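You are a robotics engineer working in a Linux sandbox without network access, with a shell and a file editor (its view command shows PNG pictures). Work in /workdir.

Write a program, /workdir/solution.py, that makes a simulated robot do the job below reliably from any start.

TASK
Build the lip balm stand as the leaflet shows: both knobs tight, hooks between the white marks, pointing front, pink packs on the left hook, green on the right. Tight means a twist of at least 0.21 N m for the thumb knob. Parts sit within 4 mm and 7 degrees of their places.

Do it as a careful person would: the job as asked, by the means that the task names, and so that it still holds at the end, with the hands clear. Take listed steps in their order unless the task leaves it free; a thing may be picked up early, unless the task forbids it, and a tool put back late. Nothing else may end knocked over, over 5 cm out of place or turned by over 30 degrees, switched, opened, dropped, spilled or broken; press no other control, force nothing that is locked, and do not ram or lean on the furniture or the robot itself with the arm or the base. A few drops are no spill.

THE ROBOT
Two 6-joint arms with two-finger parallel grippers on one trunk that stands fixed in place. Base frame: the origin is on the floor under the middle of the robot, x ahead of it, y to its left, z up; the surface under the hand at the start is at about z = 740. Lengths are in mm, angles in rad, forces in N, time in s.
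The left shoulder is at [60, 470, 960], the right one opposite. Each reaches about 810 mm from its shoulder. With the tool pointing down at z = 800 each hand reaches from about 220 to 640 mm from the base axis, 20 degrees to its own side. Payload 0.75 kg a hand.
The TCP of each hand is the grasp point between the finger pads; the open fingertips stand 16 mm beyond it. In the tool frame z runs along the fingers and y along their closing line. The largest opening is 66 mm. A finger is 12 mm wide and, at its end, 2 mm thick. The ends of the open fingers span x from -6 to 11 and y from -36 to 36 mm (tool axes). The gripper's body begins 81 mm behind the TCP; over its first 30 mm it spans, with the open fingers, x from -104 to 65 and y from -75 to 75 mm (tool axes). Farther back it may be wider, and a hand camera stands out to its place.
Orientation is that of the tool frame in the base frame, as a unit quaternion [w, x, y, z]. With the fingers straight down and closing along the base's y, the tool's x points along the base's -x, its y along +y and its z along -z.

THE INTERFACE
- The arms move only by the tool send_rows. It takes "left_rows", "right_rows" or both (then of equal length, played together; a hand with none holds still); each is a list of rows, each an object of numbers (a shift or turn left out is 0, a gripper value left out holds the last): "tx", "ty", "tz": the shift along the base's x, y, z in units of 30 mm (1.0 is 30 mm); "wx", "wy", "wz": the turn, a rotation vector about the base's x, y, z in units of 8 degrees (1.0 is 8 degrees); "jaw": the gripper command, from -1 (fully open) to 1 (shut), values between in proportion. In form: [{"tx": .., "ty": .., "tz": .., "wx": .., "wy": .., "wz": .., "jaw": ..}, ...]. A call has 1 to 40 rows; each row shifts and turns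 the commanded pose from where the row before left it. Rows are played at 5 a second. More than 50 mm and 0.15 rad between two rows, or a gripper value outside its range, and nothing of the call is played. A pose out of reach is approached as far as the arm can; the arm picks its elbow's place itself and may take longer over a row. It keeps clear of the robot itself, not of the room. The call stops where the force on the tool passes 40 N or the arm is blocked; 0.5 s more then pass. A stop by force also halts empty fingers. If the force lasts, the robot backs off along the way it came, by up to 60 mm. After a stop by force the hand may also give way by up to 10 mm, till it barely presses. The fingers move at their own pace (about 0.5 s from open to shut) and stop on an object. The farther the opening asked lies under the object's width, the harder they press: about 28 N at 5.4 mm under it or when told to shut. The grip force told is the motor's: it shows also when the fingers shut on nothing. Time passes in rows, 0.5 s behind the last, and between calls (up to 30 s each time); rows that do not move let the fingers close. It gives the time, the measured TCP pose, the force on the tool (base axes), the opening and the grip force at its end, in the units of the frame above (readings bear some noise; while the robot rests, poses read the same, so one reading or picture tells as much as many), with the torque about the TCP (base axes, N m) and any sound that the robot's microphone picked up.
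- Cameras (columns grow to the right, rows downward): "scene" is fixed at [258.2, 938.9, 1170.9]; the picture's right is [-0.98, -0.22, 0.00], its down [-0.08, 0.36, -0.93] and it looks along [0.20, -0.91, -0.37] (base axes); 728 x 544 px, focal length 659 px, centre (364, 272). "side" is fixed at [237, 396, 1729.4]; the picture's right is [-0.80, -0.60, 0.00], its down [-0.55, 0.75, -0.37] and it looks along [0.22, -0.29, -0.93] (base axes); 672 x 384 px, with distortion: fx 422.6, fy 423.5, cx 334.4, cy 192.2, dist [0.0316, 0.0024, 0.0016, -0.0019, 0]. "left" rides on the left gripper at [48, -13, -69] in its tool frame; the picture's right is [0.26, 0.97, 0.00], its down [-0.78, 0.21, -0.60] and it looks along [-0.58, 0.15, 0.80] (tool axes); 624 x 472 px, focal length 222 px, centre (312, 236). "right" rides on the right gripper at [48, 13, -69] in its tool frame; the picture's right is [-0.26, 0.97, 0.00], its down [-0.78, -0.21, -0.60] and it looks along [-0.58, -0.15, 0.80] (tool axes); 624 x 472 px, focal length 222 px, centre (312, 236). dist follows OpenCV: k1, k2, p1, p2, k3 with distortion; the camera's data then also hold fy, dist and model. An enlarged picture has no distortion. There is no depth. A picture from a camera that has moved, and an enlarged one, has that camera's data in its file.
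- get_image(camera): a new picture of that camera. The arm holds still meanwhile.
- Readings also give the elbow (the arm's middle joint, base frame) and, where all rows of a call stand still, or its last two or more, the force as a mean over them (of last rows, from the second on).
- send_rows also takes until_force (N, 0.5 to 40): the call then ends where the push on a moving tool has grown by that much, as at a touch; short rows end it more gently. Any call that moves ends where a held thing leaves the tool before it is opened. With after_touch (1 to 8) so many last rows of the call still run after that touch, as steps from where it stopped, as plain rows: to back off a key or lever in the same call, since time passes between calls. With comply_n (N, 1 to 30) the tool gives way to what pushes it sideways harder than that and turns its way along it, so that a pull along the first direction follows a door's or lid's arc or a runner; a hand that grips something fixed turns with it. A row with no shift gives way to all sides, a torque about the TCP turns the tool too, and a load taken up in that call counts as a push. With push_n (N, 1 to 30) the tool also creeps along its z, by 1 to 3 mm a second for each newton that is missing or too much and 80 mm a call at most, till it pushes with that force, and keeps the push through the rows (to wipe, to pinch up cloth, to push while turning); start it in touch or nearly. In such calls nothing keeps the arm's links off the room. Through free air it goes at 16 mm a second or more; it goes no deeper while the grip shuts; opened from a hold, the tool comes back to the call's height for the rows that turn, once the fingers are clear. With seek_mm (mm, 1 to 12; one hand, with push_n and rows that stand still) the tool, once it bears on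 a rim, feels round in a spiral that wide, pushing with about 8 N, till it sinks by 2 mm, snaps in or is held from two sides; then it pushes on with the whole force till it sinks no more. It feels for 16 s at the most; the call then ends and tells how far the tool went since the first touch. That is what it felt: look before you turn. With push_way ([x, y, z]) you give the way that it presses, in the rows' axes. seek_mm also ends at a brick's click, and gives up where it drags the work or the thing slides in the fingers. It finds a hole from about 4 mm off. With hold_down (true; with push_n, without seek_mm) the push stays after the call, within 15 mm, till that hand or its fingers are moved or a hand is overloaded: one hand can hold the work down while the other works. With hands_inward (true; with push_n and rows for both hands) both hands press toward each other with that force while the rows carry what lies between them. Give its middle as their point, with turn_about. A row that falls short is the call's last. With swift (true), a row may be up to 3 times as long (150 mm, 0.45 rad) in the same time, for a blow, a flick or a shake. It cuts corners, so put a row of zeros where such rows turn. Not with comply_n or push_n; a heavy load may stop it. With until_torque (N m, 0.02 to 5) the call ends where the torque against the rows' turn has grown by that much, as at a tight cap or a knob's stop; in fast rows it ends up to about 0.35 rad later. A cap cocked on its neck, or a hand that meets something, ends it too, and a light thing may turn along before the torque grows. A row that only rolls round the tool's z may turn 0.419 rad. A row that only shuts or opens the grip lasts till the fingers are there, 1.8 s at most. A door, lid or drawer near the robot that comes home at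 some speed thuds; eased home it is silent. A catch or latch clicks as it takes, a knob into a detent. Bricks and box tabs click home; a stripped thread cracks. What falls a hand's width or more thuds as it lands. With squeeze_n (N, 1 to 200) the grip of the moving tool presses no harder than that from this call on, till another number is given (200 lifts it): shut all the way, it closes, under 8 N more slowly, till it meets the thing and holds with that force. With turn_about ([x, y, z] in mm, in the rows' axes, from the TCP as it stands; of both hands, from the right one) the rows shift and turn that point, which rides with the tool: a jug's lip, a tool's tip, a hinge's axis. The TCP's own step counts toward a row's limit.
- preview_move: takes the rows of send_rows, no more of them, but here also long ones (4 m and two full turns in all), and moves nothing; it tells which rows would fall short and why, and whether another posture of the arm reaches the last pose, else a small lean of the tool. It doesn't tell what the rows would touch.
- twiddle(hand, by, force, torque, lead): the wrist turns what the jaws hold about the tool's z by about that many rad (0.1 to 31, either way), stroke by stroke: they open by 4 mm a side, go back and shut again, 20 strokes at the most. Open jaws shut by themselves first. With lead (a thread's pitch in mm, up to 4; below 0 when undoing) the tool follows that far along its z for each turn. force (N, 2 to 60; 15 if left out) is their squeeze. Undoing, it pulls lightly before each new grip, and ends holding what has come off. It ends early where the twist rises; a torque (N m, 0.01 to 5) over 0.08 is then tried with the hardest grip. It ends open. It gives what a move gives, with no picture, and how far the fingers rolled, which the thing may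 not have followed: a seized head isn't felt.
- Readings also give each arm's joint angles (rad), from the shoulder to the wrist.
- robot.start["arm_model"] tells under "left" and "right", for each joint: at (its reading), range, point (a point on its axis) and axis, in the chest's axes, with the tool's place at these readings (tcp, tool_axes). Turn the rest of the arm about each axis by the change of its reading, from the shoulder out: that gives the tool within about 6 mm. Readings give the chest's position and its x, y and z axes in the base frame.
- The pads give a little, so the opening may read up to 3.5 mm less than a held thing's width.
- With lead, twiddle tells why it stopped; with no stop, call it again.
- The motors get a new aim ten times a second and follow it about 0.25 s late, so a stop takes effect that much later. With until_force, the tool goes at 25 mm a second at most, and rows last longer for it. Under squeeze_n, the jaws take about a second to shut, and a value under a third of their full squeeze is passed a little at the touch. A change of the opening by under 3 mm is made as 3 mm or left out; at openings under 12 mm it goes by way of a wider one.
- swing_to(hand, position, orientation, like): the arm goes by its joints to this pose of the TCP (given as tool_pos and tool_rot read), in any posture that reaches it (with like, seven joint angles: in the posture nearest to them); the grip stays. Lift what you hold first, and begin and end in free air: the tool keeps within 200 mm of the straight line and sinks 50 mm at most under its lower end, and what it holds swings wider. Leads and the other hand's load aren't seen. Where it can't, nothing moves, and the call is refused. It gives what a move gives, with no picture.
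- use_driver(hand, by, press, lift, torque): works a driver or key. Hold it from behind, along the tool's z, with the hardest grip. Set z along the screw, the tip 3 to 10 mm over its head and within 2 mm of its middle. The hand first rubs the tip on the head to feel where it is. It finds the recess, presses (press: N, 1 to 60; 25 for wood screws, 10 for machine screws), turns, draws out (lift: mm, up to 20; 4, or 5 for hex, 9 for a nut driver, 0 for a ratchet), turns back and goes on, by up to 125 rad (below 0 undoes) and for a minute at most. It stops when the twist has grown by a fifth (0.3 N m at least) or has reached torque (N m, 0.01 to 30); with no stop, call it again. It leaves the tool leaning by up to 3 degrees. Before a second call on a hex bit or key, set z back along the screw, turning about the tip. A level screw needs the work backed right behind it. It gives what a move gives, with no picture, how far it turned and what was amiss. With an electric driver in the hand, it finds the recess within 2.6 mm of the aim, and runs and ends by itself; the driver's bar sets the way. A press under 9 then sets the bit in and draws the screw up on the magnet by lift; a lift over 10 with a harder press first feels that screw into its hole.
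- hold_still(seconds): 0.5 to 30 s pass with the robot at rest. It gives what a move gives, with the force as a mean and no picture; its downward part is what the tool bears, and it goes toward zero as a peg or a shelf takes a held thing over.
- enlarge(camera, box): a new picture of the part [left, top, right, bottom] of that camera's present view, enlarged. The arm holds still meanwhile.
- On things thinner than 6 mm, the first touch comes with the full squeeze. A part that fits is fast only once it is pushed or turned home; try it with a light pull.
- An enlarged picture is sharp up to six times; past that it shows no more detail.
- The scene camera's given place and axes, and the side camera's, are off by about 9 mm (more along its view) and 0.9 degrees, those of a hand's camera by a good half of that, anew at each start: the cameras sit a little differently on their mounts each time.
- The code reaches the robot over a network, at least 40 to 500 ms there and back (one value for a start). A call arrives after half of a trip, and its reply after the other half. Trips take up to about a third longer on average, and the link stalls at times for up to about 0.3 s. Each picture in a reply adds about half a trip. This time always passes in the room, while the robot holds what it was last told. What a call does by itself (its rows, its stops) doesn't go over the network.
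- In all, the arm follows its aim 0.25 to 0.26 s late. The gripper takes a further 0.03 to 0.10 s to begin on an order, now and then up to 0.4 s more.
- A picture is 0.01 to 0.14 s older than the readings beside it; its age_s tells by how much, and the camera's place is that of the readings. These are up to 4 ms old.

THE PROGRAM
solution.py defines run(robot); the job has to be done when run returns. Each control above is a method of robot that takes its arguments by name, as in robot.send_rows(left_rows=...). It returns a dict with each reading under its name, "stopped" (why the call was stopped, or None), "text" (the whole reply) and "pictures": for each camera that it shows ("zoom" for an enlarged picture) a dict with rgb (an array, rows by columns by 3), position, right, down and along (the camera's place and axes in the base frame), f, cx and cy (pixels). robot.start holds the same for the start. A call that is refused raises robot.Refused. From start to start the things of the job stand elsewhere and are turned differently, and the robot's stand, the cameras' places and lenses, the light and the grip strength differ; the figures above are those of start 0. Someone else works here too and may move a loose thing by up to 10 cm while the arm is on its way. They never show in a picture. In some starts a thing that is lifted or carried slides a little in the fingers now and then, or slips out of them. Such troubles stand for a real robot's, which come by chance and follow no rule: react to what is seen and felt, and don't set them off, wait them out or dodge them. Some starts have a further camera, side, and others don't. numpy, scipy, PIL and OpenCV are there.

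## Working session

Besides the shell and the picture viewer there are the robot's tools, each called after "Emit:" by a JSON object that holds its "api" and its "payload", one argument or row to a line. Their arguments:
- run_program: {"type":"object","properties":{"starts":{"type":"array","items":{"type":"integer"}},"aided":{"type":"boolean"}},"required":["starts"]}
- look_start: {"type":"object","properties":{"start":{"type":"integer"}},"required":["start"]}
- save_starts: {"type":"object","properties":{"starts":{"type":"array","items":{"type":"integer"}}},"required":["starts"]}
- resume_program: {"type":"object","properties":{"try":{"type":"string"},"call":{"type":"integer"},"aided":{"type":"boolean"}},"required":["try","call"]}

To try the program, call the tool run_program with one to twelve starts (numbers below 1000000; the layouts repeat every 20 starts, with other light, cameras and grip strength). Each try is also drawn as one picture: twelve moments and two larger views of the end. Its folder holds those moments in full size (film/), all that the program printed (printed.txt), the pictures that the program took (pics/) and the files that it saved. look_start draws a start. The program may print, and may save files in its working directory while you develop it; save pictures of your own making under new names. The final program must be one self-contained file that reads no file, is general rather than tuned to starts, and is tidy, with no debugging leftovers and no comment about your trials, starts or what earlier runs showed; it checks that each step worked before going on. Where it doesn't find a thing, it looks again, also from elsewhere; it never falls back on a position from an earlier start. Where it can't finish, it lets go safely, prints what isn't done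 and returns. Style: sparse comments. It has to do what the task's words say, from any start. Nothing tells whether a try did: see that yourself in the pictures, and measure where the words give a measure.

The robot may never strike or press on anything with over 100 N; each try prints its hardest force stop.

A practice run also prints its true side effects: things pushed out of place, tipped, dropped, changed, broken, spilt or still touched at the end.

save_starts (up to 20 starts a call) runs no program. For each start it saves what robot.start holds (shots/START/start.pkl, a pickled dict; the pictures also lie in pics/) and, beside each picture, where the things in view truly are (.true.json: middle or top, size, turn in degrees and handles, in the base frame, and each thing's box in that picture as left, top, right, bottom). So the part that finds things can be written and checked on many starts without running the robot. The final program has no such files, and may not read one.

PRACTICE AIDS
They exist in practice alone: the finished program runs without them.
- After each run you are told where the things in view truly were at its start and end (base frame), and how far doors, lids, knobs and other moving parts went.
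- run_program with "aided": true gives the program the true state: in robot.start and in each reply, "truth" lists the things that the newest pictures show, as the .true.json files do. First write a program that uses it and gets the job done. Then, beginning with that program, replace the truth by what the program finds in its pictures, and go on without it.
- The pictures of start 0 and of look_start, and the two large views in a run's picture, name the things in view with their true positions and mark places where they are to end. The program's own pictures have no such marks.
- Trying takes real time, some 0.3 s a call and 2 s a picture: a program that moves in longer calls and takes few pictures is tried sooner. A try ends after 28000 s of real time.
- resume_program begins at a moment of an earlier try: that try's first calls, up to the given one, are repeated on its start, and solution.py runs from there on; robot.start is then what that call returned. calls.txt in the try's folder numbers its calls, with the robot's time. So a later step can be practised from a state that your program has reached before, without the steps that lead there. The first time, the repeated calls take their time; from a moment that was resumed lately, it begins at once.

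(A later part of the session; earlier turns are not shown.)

```bash
cd /workdir; cat src/d_vision.py src/e_arm.py
```

```text
from c_parts import *

# ---------------------------------------------------------------- what is believed

class Belief:
    """The state of the Kalman filter."""

    def __init__(self):
        self.x, self.P = np.zeros(0), np.zeros((0, 0))

    def grow(self, count):
        n = len(self.x)
        self.x, self.P = np.pad(self.x, (0, count)), np.pad(self.P, (0, count))
        return slice(n, n + count)

    def reset(self, part, covariance):
        self.x[part] = self.P[part] = self.P[:, part] = 0
        self.P[part, part] = covariance

    def fade(self, part, kept, sigmas):
        self.x[part] *= kept
        self.P[part] *= kept
        self.P[:, part] *= kept
        self.P[part, part] += np.diag(sigmas ** 2 * (1 - kept ** 2))


class Body:
    """A thing or a camera whose pose is known, up to a nudge, in its parent's frame."""

    def __init__(self, belief, kind=None):
        self.belief, self.kind, self.shape = belief, kind, SHAPES.get(kind)
        self.part, self.parent, self.local, self.sigmas, self.pivot = belief.grow(6), None, None, None, None

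    def place(self, parent, local, sigmas, pivot=(0, 0, 0)):
        """Sets the pose anew; sigmas are in the parent's axes, about the body's point pivot."""
        self.parent, self.local, self.sigmas, self.pivot = parent, local, np.array(sigmas), pivot
        self.belief.reset(self.part, 0)
        self.loosen(sigmas)

    def loosen(self, sigmas):
        A = lever(-self.local[:3, :3] @ self.pivot)
        self.belief.P[self.part, self.part] += A @ np.diag(np.square(sigmas)) @ A.T

    def tie(self, camera):
        """Makes a place on the table that has been read off a picture share the errors of that camera."""
        (C, J), P = camera.state(self.belief.x), self.belief.P
        ray = self.local[:3, 3] - C[:3, 3]
        A = lever(ray) @ J
        A[:3], A[3:5] = A[:3] - np.outer(ray / ray[2], A[2]), 0
        P[self.part] += A @ P
        P[:, self.part] += P @ A.T

    def state(self, x):
        """The pose and its derivative by the state."""
        above, J = self.parent.state(x) if self.parent else (np.eye(4), np.zeros((6, len(x))))
        M = above @ nudge(self.local, x[self.part])
        J = lever(M[:3, 3] - above[:3, 3]) @ J
        J[:, self.part] += np.kron(np.eye(2), above[:3, :3])
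        return M, J

    @property
    def seat(self):
        return nudge(self.local, self.belief.x[self.part])

    @property
    def pose(self):
        return self.parent.pose @ self.seat if self.parent else self.seat


class Camera(Body):
    def __init__(self, belief, start, name, arm=None):
        super().__init__(belief)
        data, self.name = start["pictures"][name], name
        pose = frame(rotation(turn_of(np.c_[data["right"], data["down"], data["along"]])), data["position"])
        if arm:
            self.place(arm, inverse(arm.pose) @ pose, [4.5] * 3 + [0.006] * 3)
        else:
            self.place(None, pose, [8, 12, 8] + [0.012] * 3)
        self.lens = Lens(self, data["f"], np.array([data["cx"], data["cy"]]) - 0.5, np.array(data["rgb"].shape[1::-1]))


# ---------------------------------------------------------------- matching outlines in pictures

TONES = {"dark": unit([1, 1, 1]), "red": unit([-2, 1, 1]), "pink": unit([-1, 1.3, -0.3]),
         "green": unit([1.3, -1, -0.3]), "wood": unit([-1, 0, 1])}


class Lens:
    """How a camera maps points to pixels."""

    def __init__(self, camera, f, centre, size):
        self.camera, self.f, self.centre, self.size = camera, f, centre, size

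    def pixel(self, points):
        return points[..., :2] / np.maximum(points[..., 2:], 1e-3) * self.f + self.centre

    def inside(self, points, border=3):
        x = self.pixel(points)
        return (points[..., 2] > 15) & (x > border).all(-1) & (x < self.size - 1 - border).all(-1)

    def ground(self, pixels):
        """Where these pixels' rays meet the table."""
        C = self.camera.pose
        rays = (pixels - self.centre) / self.f @ C[:3, :2].T + C[:3, 2]
        return C[:3, 3] + rays * (C[2, 3] - TABLE) / np.maximum(-rays[..., 2:], 0.05)

    def framing(self, points, margin):
        """The box that holds these points and margin mm round them, and the lens of its enlargement."""
        points = apply(inverse(self.camera.pose), points)
        x, scale = self.pixel(points), self.f / max(points[:, 2].mean(), 30)
        low, high = (np.clip(v, 0, self.size) for v in (x.min(0) - margin * scale, x.max(0) + margin * scale))
        share = min(1, max(*((high - low) / self.size), 1 / 6, 0.15 * scale))
        half = share * self.size / 2
        low = np.clip((low + high) / 2 - half, 0, self.size - 2 * half)
        return np.r_[low, low + 2 * half].round(), Lens(self.camera, self.f / share, (self.centre - low) / share, self.size)


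class Picture(Lens):
    def __init__(self, data, camera):
        self.rgb = data["rgb"]
        super().__init__(camera, data["f"], np.array([data["cx"], data["cy"]]) - 0.5, np.array(self.rgb.shape[1::-1]))
        self.log = np.log(cv2.GaussianBlur(self.rgb.astype(np.float32), (0, 0), 0.7) + 14)
        grey = self.log.mean(2)
        self.grain = float(np.median(np.abs(grey[:, 2:] - grey[:, :-2]))) + 1e-3
        self.maps = {}

    def edge_maps(self, tone, reach):
        if (tone, reach) not in self.maps:
            shrink = 1 if reach < 4 else 2 if reach < 12 else 3
            image = cv2.resize(self.log, None, fx=1 / shrink, fy=1 / shrink, interpolation=cv2.INTER_AREA)
            self.maps[tone, reach] = edge_maps(image, tone, round(reach / shrink), 2 * self.grain / shrink), shrink
        return self.maps[tone, reach]

    def crossings(self, marks, reach, tone):
        """Places and strengths of the edges that cross each mark's normal within reach pixels."""
        steps, normal = np.arange(-reach - 1, reach + 2), marks.normal
        line = marks.pixel[:, None] + steps[:, None] * normal[:, None]
        total = 0
        for side in (-2.4, -1.2, 0, 1.2, 2.4):
            at = (line + side * normal[:, None, ::-1] * [-1, 1]).astype(np.float32)
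            total = total + cv2.remap(self.log, at, None, cv2.INTER_LINEAR, borderMode=cv2.BORDER_REPLICATE)
        slope = (total[:, 2:] - total[:, :-2]) / 5
        size = norm(slope)
        if tone:
            signed, known = slope @ TONES[tone] * marks.polarity[:, None], marks.polarity[:, None] != 0
            if tone == "dark":
                size = np.where(known & (signed <= 0), 0, size)
            else:
                size = np.where(known, np.maximum(signed, 0) * 1.5, size * 0.6)
        a, b, c = size[:, :-2], size[:, 1:-1], size[:, 2:]
        peak = (b > a) & (b >= c) & (b > 1.6 * self.grain + 0.008)
        place = steps[2:-2] + np.clip(0.5 * (a - c) / np.minimum(a - 2 * b + c, -1e-6), -0.5, 0.5)
        # The logarithm draws an edge toward its dark side.
        place = place + (0.5 * (slope ** 3).sum(2) / ((slope ** 2).sum(2) + 1e-6))[:, 1:-1]
        return place, peak * b / (b + 0.06 + 3 * self.grain)


def edge_maps(image, tone, reach, noise, mask=1):
    """For 16 directions: how clear an edge that faces that way lies within reach pixels."""
    image = cv2.GaussianBlur(image, (0, 0), 0.6)
    gx, gy = cv2.Sobel(image, -1, 1, 0, scale=0.25), cv2.Sobel(image, -1, 0, 1, scale=0.25)
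    if tone:
        mix = (TONES[tone] * (1 if tone == "dark" else 2)).astype(np.float32)
        gx, gy = gx @ mix, gy @ mix
    else:
        best = np.argmax(gx * gx + gy * gy, 2)[..., None]
        gx, gy = (np.take_along_axis(g, best, 2)[..., 0] * 1.6 for g in (gx, gy))
    size = np.hypot(gx, gy) + 1e-9
    clear = np.maximum(size - noise, 0) * mask
    clear /= clear + (0.2 if tone == "dark" else 0.08)
    r, maps = max(1, reach), []
    disc = cv2.getStructuringElement(cv2.MORPH_ELLIPSE, (2 * r + 1, 2 * r + 1))
    for a in np.arange(16 if tone else 8, dtype=np.float32) * np.pi / 8:
        match = (gx * np.cos(a) + gy * np.sin(a)) / size
        near = clear * np.clip(((match if tone else np.abs(match)) - 0.88) / 0.08, 0, 1)
        near = cv2.blur(cv2.dilate(near, disc), (r | 1, r | 1))
        maps.append(near - 0.6 * cv2.blur(near, (8 * r + 9, 8 * r + 9)))
    return np.array(maps if tone else maps + maps)


class Marks:
    """Evenly spread points on the edges of a body that a picture shows, for a state x + basis @ z."""

    def __init__(self, picture, body, solids, x, basis, most=300):
        (C, Jc), (M, Jm) = picture.camera.state(x), body.state(x)
        shape, view = body.shape, inverse(C) @ M
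        eye = inverse(view)[:3, 3]
        a, b, out, visible, polarity = shape.lines(eye)
        shown = np.flatnonzero(visible)
        counts = np.maximum(2, (norm(b - a)[shown] / 0.5).astype(int))
        edge, count = np.repeat(shown, counts), np.repeat(counts, counts)
        share = (np.arange(len(edge)) - np.repeat(np.cumsum(counts) - counts, counts) + 0.5) / count
        points = a[edge] + (b - a)[edge] * share[:, None]
        seen = apply(view, points)
        run = picture.pixel(apply(view, points + (b - a)[edge] / count[:, None])) - picture.pixel(seen)
        length = np.cumsum(np.r_[0, norm(run) * picture.inside(seen)])
        self.step = max(5, length[-1] / most)
        k = np.flatnonzero(np.diff(np.floor(length / self.step + 0.5)))
        k = k[~hidden(points[k], eye, shape.solids, -0.05)]
        k = k[~hidden(apply(M, points[k]), C[:3, 3], solids, 0.3)]
        self.picture, self.body, self.edge, self.share = picture, body, edge[k], share[k]
        self.points, self.pixel = points[k], picture.pixel(seen[k])
        self.normal = unit(run[k, ::-1] * [-1, 1])
        outward = picture.pixel(apply(view, self.points + 0.2 * out[self.edge])) - self.pixel
        self.normal *= np.where((outward * self.normal).sum(1) >= 0, 1, -1)[:, None]
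        self.polarity, self.weight = polarity[self.edge], shape.edges[self.edge, 14]
        J = (Jm - lever(M[:3, 3] - C[:3, 3]) @ Jc) @ basis
        arms = self.points @ M[:3, :3].T
        motion = C[:3, :3].T @ (J[:3] + np.cross(J[3:].T, arms[:, None]).transpose(0, 2, 1))
        self.scale = picture.f / seen[k, 2]
        self.flow = (motion[:, :2] - (seen[k, :2] / seen[k, 2:])[..., None] * motion[:, 2:]) * self.scale[:, None, None]
        self.across = np.einsum("ni,nik->nk", self.normal, self.flow)
        self.sigma = np.hypot(0.35, shape.rough * self.scale)
        group, self.piece = shape.edges[self.edge, 16:].astype(int).T
        fellows = np.bincount(group)[group]
        # The marks on one edge share its errors, so a long edge tells little more than a short one.
        self.credit = self.weight * np.minimum(0.7, (0.9 + fellows * self.step / 500) / fellows)
        self.vote = np.sqrt(self.credit * self.weight)


class Match:
    """Fits bodies' outlines to pictures. pairs holds (picture, body); cover(body, x) gives what may hide it."""

    def __init__(self, belief, pairs, cover):
        self.belief, self.pairs, self.cover, rows = belief, pairs, cover, []
        for picture, body in pairs:
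            (C, Jc), (M, Jm) = picture.camera.state(belief.x), body.state(belief.x)
            rows.append((Jm - lever(M[:3, 3] - C[:3, 3]) @ Jc) * np.repeat([1, 100], 3)[:, None])
        J = np.concatenate(rows)
        spread, ways = np.linalg.eigh(J @ belief.P @ J.T)
        self.basis = belief.P @ J.T @ ways[:, spread > 1e-6] / np.sqrt(spread[spread > 1e-6])
        self.z, self.quality, self.count, self.marks = np.zeros(self.basis.shape[1]), 0.0, 0, []

    def sample(self, z):
        x = self.belief.x + self.basis @ z
        marks = [Marks(picture, body, self.cover(body, x), x, self.basis) for picture, body in self.pairs]
        return [m for m in marks if len(m.edge)]

    def search(self, marks, keep, reach):
        """Tries a grid along the ways in which the outline is free to move most."""
        across, votes = np.concatenate([m.across for m in marks]), np.concatenate([m.vote for m in marks])
        spread, ways = np.linalg.eigh((across.T * votes) @ across / votes.sum())
        sigmas, ways = np.sqrt(np.maximum(spread[::-1], 1e-12)), ways[:, ::-1][:, :5]
        if sigmas[0] * reach < 4:
            return [self.z], max(2.0, sigmas[0] * reach)
        for radius in (2, 3, 4, 6, 8, 11, 15, 20, 28, 40, 56, 80):
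            counts = (reach * sigmas[:5] / (0.9 * radius) + 0.35).astype(int)
            if np.prod(2.0 * counts + 1) <= 30000:
                break
        grid = np.stack(np.meshgrid(*[np.arange(-c, c + 1) for c in counts]), -1).reshape(-1, len(counts))
        grid = grid * 0.9 * radius / sigmas[:5]
        grid = grid[norm(grid) <= reach * 1.07].astype(np.float32)
        score, total = 0, 0
        for m in marks:
            k = np.searchsorted(np.cumsum(m.vote), np.arange(0, m.vote.sum() - 1e-6, votes.sum() / min(110, 2 * len(votes))))
            maps, shrink = m.picture.edge_maps(m.body.shape.tone, radius)
            at = (m.pixel[k, :, None] + 0.5).astype(np.float32) + (m.flow[k] @ ways).astype(np.float32) @ grid.T
            u, v = (np.clip(at[:, i] / shrink, 0, maps.shape[2 - i] - 1).astype(np.int32) for i in (0, 1))
            way = np.round(np.arctan2(*m.normal[k].T[::-1]) * 8 / np.pi).astype(int) + 8 * (m.polarity[k] < 0)
            value, free = maps[way[:, None] % 16, v, u], m.polarity[k] == 0
            if m.body.shape.tone:
                value[free] = 0.5 * np.maximum(value[free], maps[(way[free, None] + 8) % 16, v[free], u[free]])
            score, total = score + value.sum(0), total + len(k)
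        score, found = score / total - 0.004 * norm(grid) ** 2, []
        while len(found) < keep and score.max() > -5:
            found.append(grid[score.argmax()])
            score[norm((grid - found[-1]) * sigmas[:5]) < 2 * radius] = -9
        return [ways @ g for g in found], 1.3 * radius + norm(sigmas[5:])

    def settle(self, z, radius, rounds):
        """Draws the outline to the nearest clear edges, from radius pixels down to a fraction of one."""
        for left in range(rounds, 0, -1):
            marks = self.sample(z)
            if sum(len(m.edge) for m in marks) < 8:
                return None
            found = [m.picture.crossings(m, int(2 * radius + 4), m.body.shape.tone) for m in marks]
            places, strengths = (np.concatenate(f) for f in zip(*found))
            across, sigma, credit, votes = (np.concatenate([getattr(m, name) for m in marks])
                                            for name in ("across", "sigma", "credit", "vote"))
            step, rows = np.zeros_like(z), np.arange(len(places))
            for width in np.geomspace(max(radius, 0.6), max(0.5, radius / 4) if left > 1 else 0.4, 7):
                off = (places - (across @ step)[:, None]) / np.hypot(1.3 * sigma, width)[:, None]
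                likely = strengths * np.exp(-0.5 * off * off)
                pick = likely.argmax(1)
                likely, place, strength = likely[rows, pick], places[rows, pick], strengths[rows, pick]
< truncated lines 286-333 >
...[[x, y, z, 6] for x in (-17, 17) for y in (-71, 71) for z in (-83, -97)]
    + [[x, y, -97, 12] for x in (-22, 23) for y in (-30, 0, 30)]
    + [[57, 0, -83, 16], [36, 0, -88, 9], [-6, 0, -120, 30], [-48, 0, -125, 16]]
    + [[x, y, z, 23] for x, z in ((-94, -115), (-74, -124)) for y in (-6, 6)]
    + [[0, 0, -160, 36], [0, 0, -200, 38]], float) + [0, 0, 0, 4]
LIMB_RADIUS = 42.0
PAD = np.array([3.4, 0, 11])
# For each joint: the lead that overcomes its friction, its give per N m, its sag per N m of weight and its play.
BAND = np.array([1.5, 20, 7.5, 2, 3, 2.5]) / 1000
GIVE = np.array([23, 3.8, 4.4, 12.8, 27, 96]) / 1000
SAG = np.array([0, -2.7, -1.9, -8, -6.5, 0]) / 1000
PLAY = np.array([0.8, 0.8, 1.2, 2, 2, 2]) / 1000
DRIFT, WANDER = np.array([1.5, 4, 3.5, 2.5, 3, 3.5]) / 1000, np.array([1, 2.3, 2.4, 2, 3, 2]) / 1000


def hand_shape(side):
    s = Shape()
    s.box([-34, -77, -103], [36, 77, -77], weight=0)
    s.box([52, side * 14 - 14, -98], [73, side * 14 + 14, -76], weight=0)
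    s.box([-115, -24, -142], [-30, 24, -95], weight=0)
    s.box([-35, -28, -230], [28, 28, -100], weight=0)
    return s.finish()


class Arm:
    """One arm. Postures are joint readings; the belief holds how its base and joints truly differ from them."""

    def __init__(self, world, hand):
        self.world, self.belief, self.hand = world, world.belief, hand
        start = world.robot.start
        self.chain, self.side = Chain(start, hand), -1 if hand == "left" else 1
        self.shape = hand_shape(self.side)
        self.base = Body(self.belief)
        self.base.place(None, shift(self.chain.shoulder), [7, 5, 1.5, 0.003, 0.003, 0.005])
        self.offsets, self.play = self.belief.grow(6), self.belief.grow(6)
        self.belief.reset(self.offsets, np.diag(np.square([0.008, 0.006, 0.008, 0.04, 0.04, 0.04])))
        self.q = np.full(6, 99.0)
        self.read(start)
        self.camera = Camera(self.belief, start, hand, self)
        self.load, self.hold, self.ahead, self.servo = None, None, [], Belief()
        self.slip, self.bias, self.band = (self.servo.grow(6) for _ in range(3))
        self.servo.reset(self.band, np.diag((0.2 * BAND) ** 2))
        self.resume(0.003)

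    def read(self, reply):
        # The joints are told more coarsely than the tool's place.
        q = np.array(reply[self.hand + "_joint angles"])[Chain.JOINTS]
        M, J = self.chain.jacobian(q)
        fine = J[:3].T @ np.linalg.solve(J[:3] @ J[:3].T + 4e4 * np.eye(3), reply[self.hand + "_tool_pos"] - M[:3, 3])
        last, self.q, self.width = self.q, q + fine, reply[self.hand + "_width"]
        self.twist = -np.array(reply[self.hand + "_torque"]) @ M[:3, 2]
        self.belief.fade(self.play, np.exp(-np.abs(self.q - last).max() / 0.6), PLAY)

    def errors(self, x=None):
        x = self.belief.x if x is None else x
        return nudge(self.base.local, x[self.base.part]) @ inverse(self.base.local), x[self.offsets] + x[self.play]

    def state(self, x):
        base, offsets = self.errors(x)
        M, by_joint = self.chain.jacobian(self.q + offsets)
        J = np.zeros((6, len(x)))
        J[:, self.base.part] = lever(M[:3, 3] - self.chain.shoulder)
        J[:, self.offsets] = J[:, self.play] = by_joint
        return base @ M, J

    def pose_at(self, Q, x=None):
        base, offsets = self.errors(x)
        return base @ self.chain.pose(Q + offsets)

    @property
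    def pose(self):
        return self.pose_at(self.q)

    def solve(self, M):
        base, offsets = self.errors()
        return self.chain.solve(inverse(base) @ M) - offsets

    def finger_balls(self, width):
        return np.concatenate([FINGER_BALLS * [1, s, 1, 1] + [0, s * width / 2, 0, 0] for s in (-1, 1)])

    def hand_balls(self, width):
        body = HAND_BALLS.copy()
        body[body[:, 0] > 30, 1] = 14 * self.side
        return body if width is None else np.r_[self.finger_balls(width), body]

    def limbs(self, Q):
        """Shoulder, elbow and wrist."""
        base, offsets = self.errors()
        links = self.chain.links(Q + offsets, 3)
        elbow, wrist = apply(base @ links[1], self.chain.elbow), apply(base @ links[2], self.chain.wrist)
        return self.chain.shoulder + 0 * elbow, elbow, wrist

    def limb_balls(self, Q):
        shoulder, elbow, wrist = (p[..., None, :] for p in self.limbs(Q))
        t = np.linspace(0.16, 1, 7)[:, None]
        limb = np.concatenate([wrist + t * (elbow - wrist), elbow + t * (shoulder - elbow)], -2)
        return np.concatenate([limb, np.full(limb.shape[:-1] + (1,), LIMB_RADIUS)], -1)

    def balls(self, Q, width):
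        """Balls that fill the arm, the hand and its load."""
        hand = np.r_[self.hand_balls(width), self.world.load_balls(self)]
        return np.concatenate([moved_balls(self.pose_at(Q), hand), self.limb_balls(Q)], -2)

    def solids(self, x):
        """What of this arm may hide things from a camera."""
        M, joints = self.pose_at(self.q, x), self.limbs(self.q)
        out = carried(self.shape.solids, M)
        for s, name in ((-1, "fingera"), (1, "fingerb")):
            out += carried(SHAPES[name].solids, M @ shift(0, s * self.width / 2, 0))
        for a, b in zip(joints, joints[1:]):
            planes = np.c_[np.r_[np.eye(3), -np.eye(3)], [-32, -32, -norm(b - a) - 25, -32, -32, -25]]
            out += carried([planes], facing(b - a, np.cross(Z, b - a), a))
        return out

    def sag(self, q):
        """How far the command has to lie beyond the joints for them to bear the arm's weight."""
        links = np.array(self.chain.links(q))
        axes = (links[:, :3, :3] @ self.chain.axes[:, :, None])[..., 0]
        points = (links[:, :3, :3] @ self.chain.points[:, :, None])[..., 0] + links[:, :3, 3]
        masses = [(5.4, points[2], 2), (5.4, points[4], 3), (9.1, apply(links[5] @ self.chain.home, [-9, 0, -110]), 6)]
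        return SAG * sum(weight * (np.cross(p - points, -Z) * axes).sum(1) * (np.arange(6) < joints) / 1000
                         for weight, p, joints in masses)

    def send(self, aims, width=None, **options):
        rows = []
        for aim in aims:
            for step in between(self.aim, aim, 49, 0.44 if options.get("swift") else 0.148):
                d = gap(self.aim, step) / np.repeat([30, 8 * DEG], 3)
                rows.append(dict(zip(("tx", "ty", "tz", "wx", "wy", "wz"), map(float, d))))
                self.aim = step
        if width is not None:
            rows = [dict(row, jaw=float(1 - np.clip(width, 0, 66) / 33)) for row in rows]
        for k in range(0, len(rows), 40):
            reply = self.world.call("send_rows", **{self.hand + "_rows": rows[k:k + 40]}, **options)
            stopped = reply["stopped"] or "out of reach" in reply["text"]
            if stopped:
                self.resume()
            if self.load and ("left the tool" in (reply["stopped"] or "") or self.width < 0.45 * self.hold.width - 0.3):
                part, self.load = self.load, None
                part.place(None, part.pose, np.zeros(6))
                raise Missing(part, "has slipped out")
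            if stopped:
                return False
        return True

    def by_slip(self):
        """How the joints' targets change with a shift of the commanded pose and a turn in its own axes."""
        M, J = self.chain.jacobian(self.q)
        return np.linalg.solve(J, block_diag(np.eye(3), M[:3, :3]))

    def resume(self, doubt=0.012):
        """The robot doesn't tell its commanded pose; at the start and after a stop it is reckoned from the joints."""
        self.aim, self.sense, self.learnt = self.chain.pose(self.q + self.sag(self.q)), np.zeros(6), self.q
        A = np.linalg.inv(self.by_slip())
        self.servo.reset(self.slip, A @ np.diag((0.6 * BAND + doubt) ** 2) @ A.T)
        self.servo.reset(self.bias, np.diag(DRIFT ** 2))

    def learn(self):
        """Corrects that reckoning, and the leads, from where the joints have come to rest in free air."""
        servo, moved = self.servo, self.q - self.learnt
        servo.fade(self.bias, np.exp(-np.abs(moved).max() / 0.3), DRIFT)
        servo.P[self.bias, self.bias] += np.diag((0.4 * DRIFT) ** 2)
        A = np.c_[-self.by_slip(), np.eye(6), np.diag(self.sense)]
        noise = np.diag(WANDER ** 2 + (0.5 * BAND) ** 2 * (self.sense == 0))
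        miss, spread = self.chain.solve(self.aim) - self.lead(self.q), A @ servo.P @ A.T + noise
        gain = servo.P @ A.T @ np.linalg.inv(spread + noise * max(0, miss @ np.linalg.solve(spread, miss) / 8 - 1))
        servo.x, servo.P = servo.x + gain @ miss, servo.P - gain @ A @ servo.P
        slip, self.learnt = servo.x[self.slip].copy(), self.q
        self.aim, servo.x[self.slip] = nudge(self.aim, np.r_[slip[:3], self.aim[:3, :3] @ slip[3:]]), 0

    def lead(self, q):
        return q + self.sag(q) + self.servo.x[self.bias] + (BAND + self.servo.x[self.band]) * self.sense

    def drive(self, path, width=None, force=0 * Z, point=PAD, **options):
        """Goes through these postures, leading each joint by its friction and by its share of a force at point."""
        aims, last = [], self.q
        for q, F in zip(path, np.broadcast_to(force, (len(path), 3))):
            moving = np.abs(q - last) > 0.001
            self.sense, last = np.where(moving, np.sign(q - last), self.sense), np.where(moving, q, last)
            M, J = self.chain.jacobian(q)
            wrench = np.r_[F, np.cross(M[:3, :3] @ point, F)]
            aims.append(self.chain.pose(self.lead(q) + GIVE * (J.T @ wrench) / 1000))
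        return self.send(aims, width, **options)

    def line(self, M, step=8.0, **options):
        path = self.solve(np.array(between(self.pose, M, step, step / 200)))
        if not self.chain.follows(np.r_[[self.q], path]):
            raise Trouble("the straight way is out of reach")
        self.world.make_room(self, path)
        return self.drive(path, **options)

    def settle(self, M, point=PAD, tolerance=1.0, rounds=3):
        """Brings the hand to M in free air, judged at this point of the tool's frame."""
        if norm(gap(self.pose, M) * np.repeat([1, 100], 3)) > 7:
            self.line(M, 6)
        for _ in range(rounds):
            miss, q = gap(self.pose @ shift(point), M @ shift(point)), self.solve(M)
            if norm(miss[:3]) < tolerance and norm(miss[3:]) < tolerance / 70:
                break
            self.learnt = self.q
            self.drive([q, q])
            self.learn()

    def grip(self, width, **options):
        self.send([self.aim] * 3, width, **options)

    def spaced(self, corners, step):
        """Postures along straight joint moves through corners, at most step mm of the hand's way apart."""
        out = [corners[0]]
        for a, b in zip(corners, corners[1:]):
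            M = self.chain.pose(np.linspace(a, b, 9))
            way = max(max(norm(d[:3]), 300 * norm(d[3:])) for d in map(gap, M, M[1:]))
            out += list(np.linspace(a, b, int(8 * way / step) + 2)[1:])
        return np.array(out)

    def paced(self, corners, clearance):
        """One posture for each row: slow at the corners and near things, fast in the open."""
        path = []
        for ends in zip(corners, corners[1:]):
            Q = self.spaced(ends, 5)
            k, last = 0, len(Q) - 1
            speed = np.clip(0.15 * clearance(Q) + 1, 1.5, 6 if self.load else 8.5)
            speed[[0, -1]] = 1.5
            away = np.abs(np.arange(len(Q)) - np.arange(len(Q))[:, None])
            speed = np.sqrt(speed ** 2 + 4 * away).min(1)
            while k < last:
                k = min(last, k + speed[int(k)])
                path.append(Q[0] + (Q[-1] - Q[0]) * k / last)
        return path


def moved_balls(M, balls):
    centres = apply(M, balls[:, :3])
    return np.concatenate([centres, np.broadcast_to(balls[:, 3:], centres.shape[:-1] + (1,))], -1)


def ball_gap(a, b):
    """The least distance between two sets of balls, for each set in a."""
    pa, pb = a[..., :3].astype(np.float32), np.swapaxes(b[..., :3], -1, -2).astype(np.float32)
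    square = (pa * pa).sum(-1)[..., None] + (pb * pb).sum(-2)[..., None, :] - 2 * pa @ pb
    return ((np.sqrt(np.maximum(square, 0)) - b[..., None, :, 3].astype(np.float32)).min(-1) - a[..., 3]).min(-1)


def block_gap(balls, blocks):
    """The least distance from the table and the blocks, for each set of balls; 60 stands for more."""
    flat = balls.reshape(-1, 4).astype(np.float32)
    least = np.minimum(flat[:, 2] - TABLE, 60 + flat[:, 3])
    points, low, high = np.ascontiguousarray(flat[:, :3].T), flat[:, :3].min(0) - 100, flat[:, :3].max(0) + 100
    for pose, half in blocks:
        extent = np.abs(pose[:3, :3]) @ half
        if (pose[:3, 3] + extent > low).all() and (pose[:3, 3] - extent < high).all():
            back = inverse(pose)[:3].astype(np.float32)
            d = np.abs(back[:, :3] @ points + back[:, 3:]) - half[:, None].astype(np.float32)
            inside = np.minimum(d.max(0), 0)
            np.maximum(d, 0, out=d)
            least = np.minimum(least, np.sqrt((d * d).sum(0)) + inside)
    return (least - flat[:, 3]).reshape(balls.shape[:-1]).min(-1)


def route(arm, start, goal, clearance, margin=22.0):
    """A way in joint space that keeps the margin, or as much of it as its ends have; None if there is none."""
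    ends, rng = np.array([start, goal]), np.random.default_rng(0)
    have, poses = clearance(ends) - 1.5, arm.pose_at(ends)
    probes = np.array([[0, 0, 0], [0, 120, -90], [-120, 0, -90.0]])

    def free(Q):
        away = norm(apply(arm.pose_at(Q), probes)[:, None] - apply(poses, probes)).max(-1)
        return clearance(Q) >= np.minimum(margin, (have + 0.15 * np.maximum(away - 10, 0)).min(1))

    if free(arm.spaced(ends, 14)).all():
        return ends
    near = [shift(0, 0, up) @ M @ shift(0, 0, -back) for M in poses for up in (0, 40, 100, 180) for back in (0, 40, 100)]
    mixed = start + rng.uniform(-0.1, 1.1, (260, 6)) * (goal - start) + rng.normal(0, 0.25, (260, 6)) - [0, 0.15, 0, 0, 0, 0]
    nodes = np.r_[arm.solve(np.array(near)), mixed]
    nodes = nodes[arm.chain.slack(nodes) > 0]
    nodes = np.r_[ends, nodes[free(nodes)]] if len(nodes) else ends
    cost = norm((nodes[:, None] - nodes) * [500, 500, 350, 170, 200, 150])
    queue, before, checks = [(0.0, 0.0, 0, 0)], {}, 0
    while queue and 1 not in before and checks < 900:
        _, spent, node, parent = heapq.heappop(queue)
        if node in before:
            continue
        checks += 1
        if node == parent or free(arm.spaced(nodes[[parent, node]], 14)).all():
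            before[node] = parent
            for other in set(range(len(nodes))) - set(before):
                total = spent + cost[node, other] + 30
                heapq.heappush(queue, (total + 1.5 * cost[other, 1] - 1e4 * (other == 1), total, other, node))
    if 1 not in before:
        return None
    chain = [1]
    while chain[-1]:
        chain.append(before[chain[-1]])
    return nodes[chain[::-1]]
```

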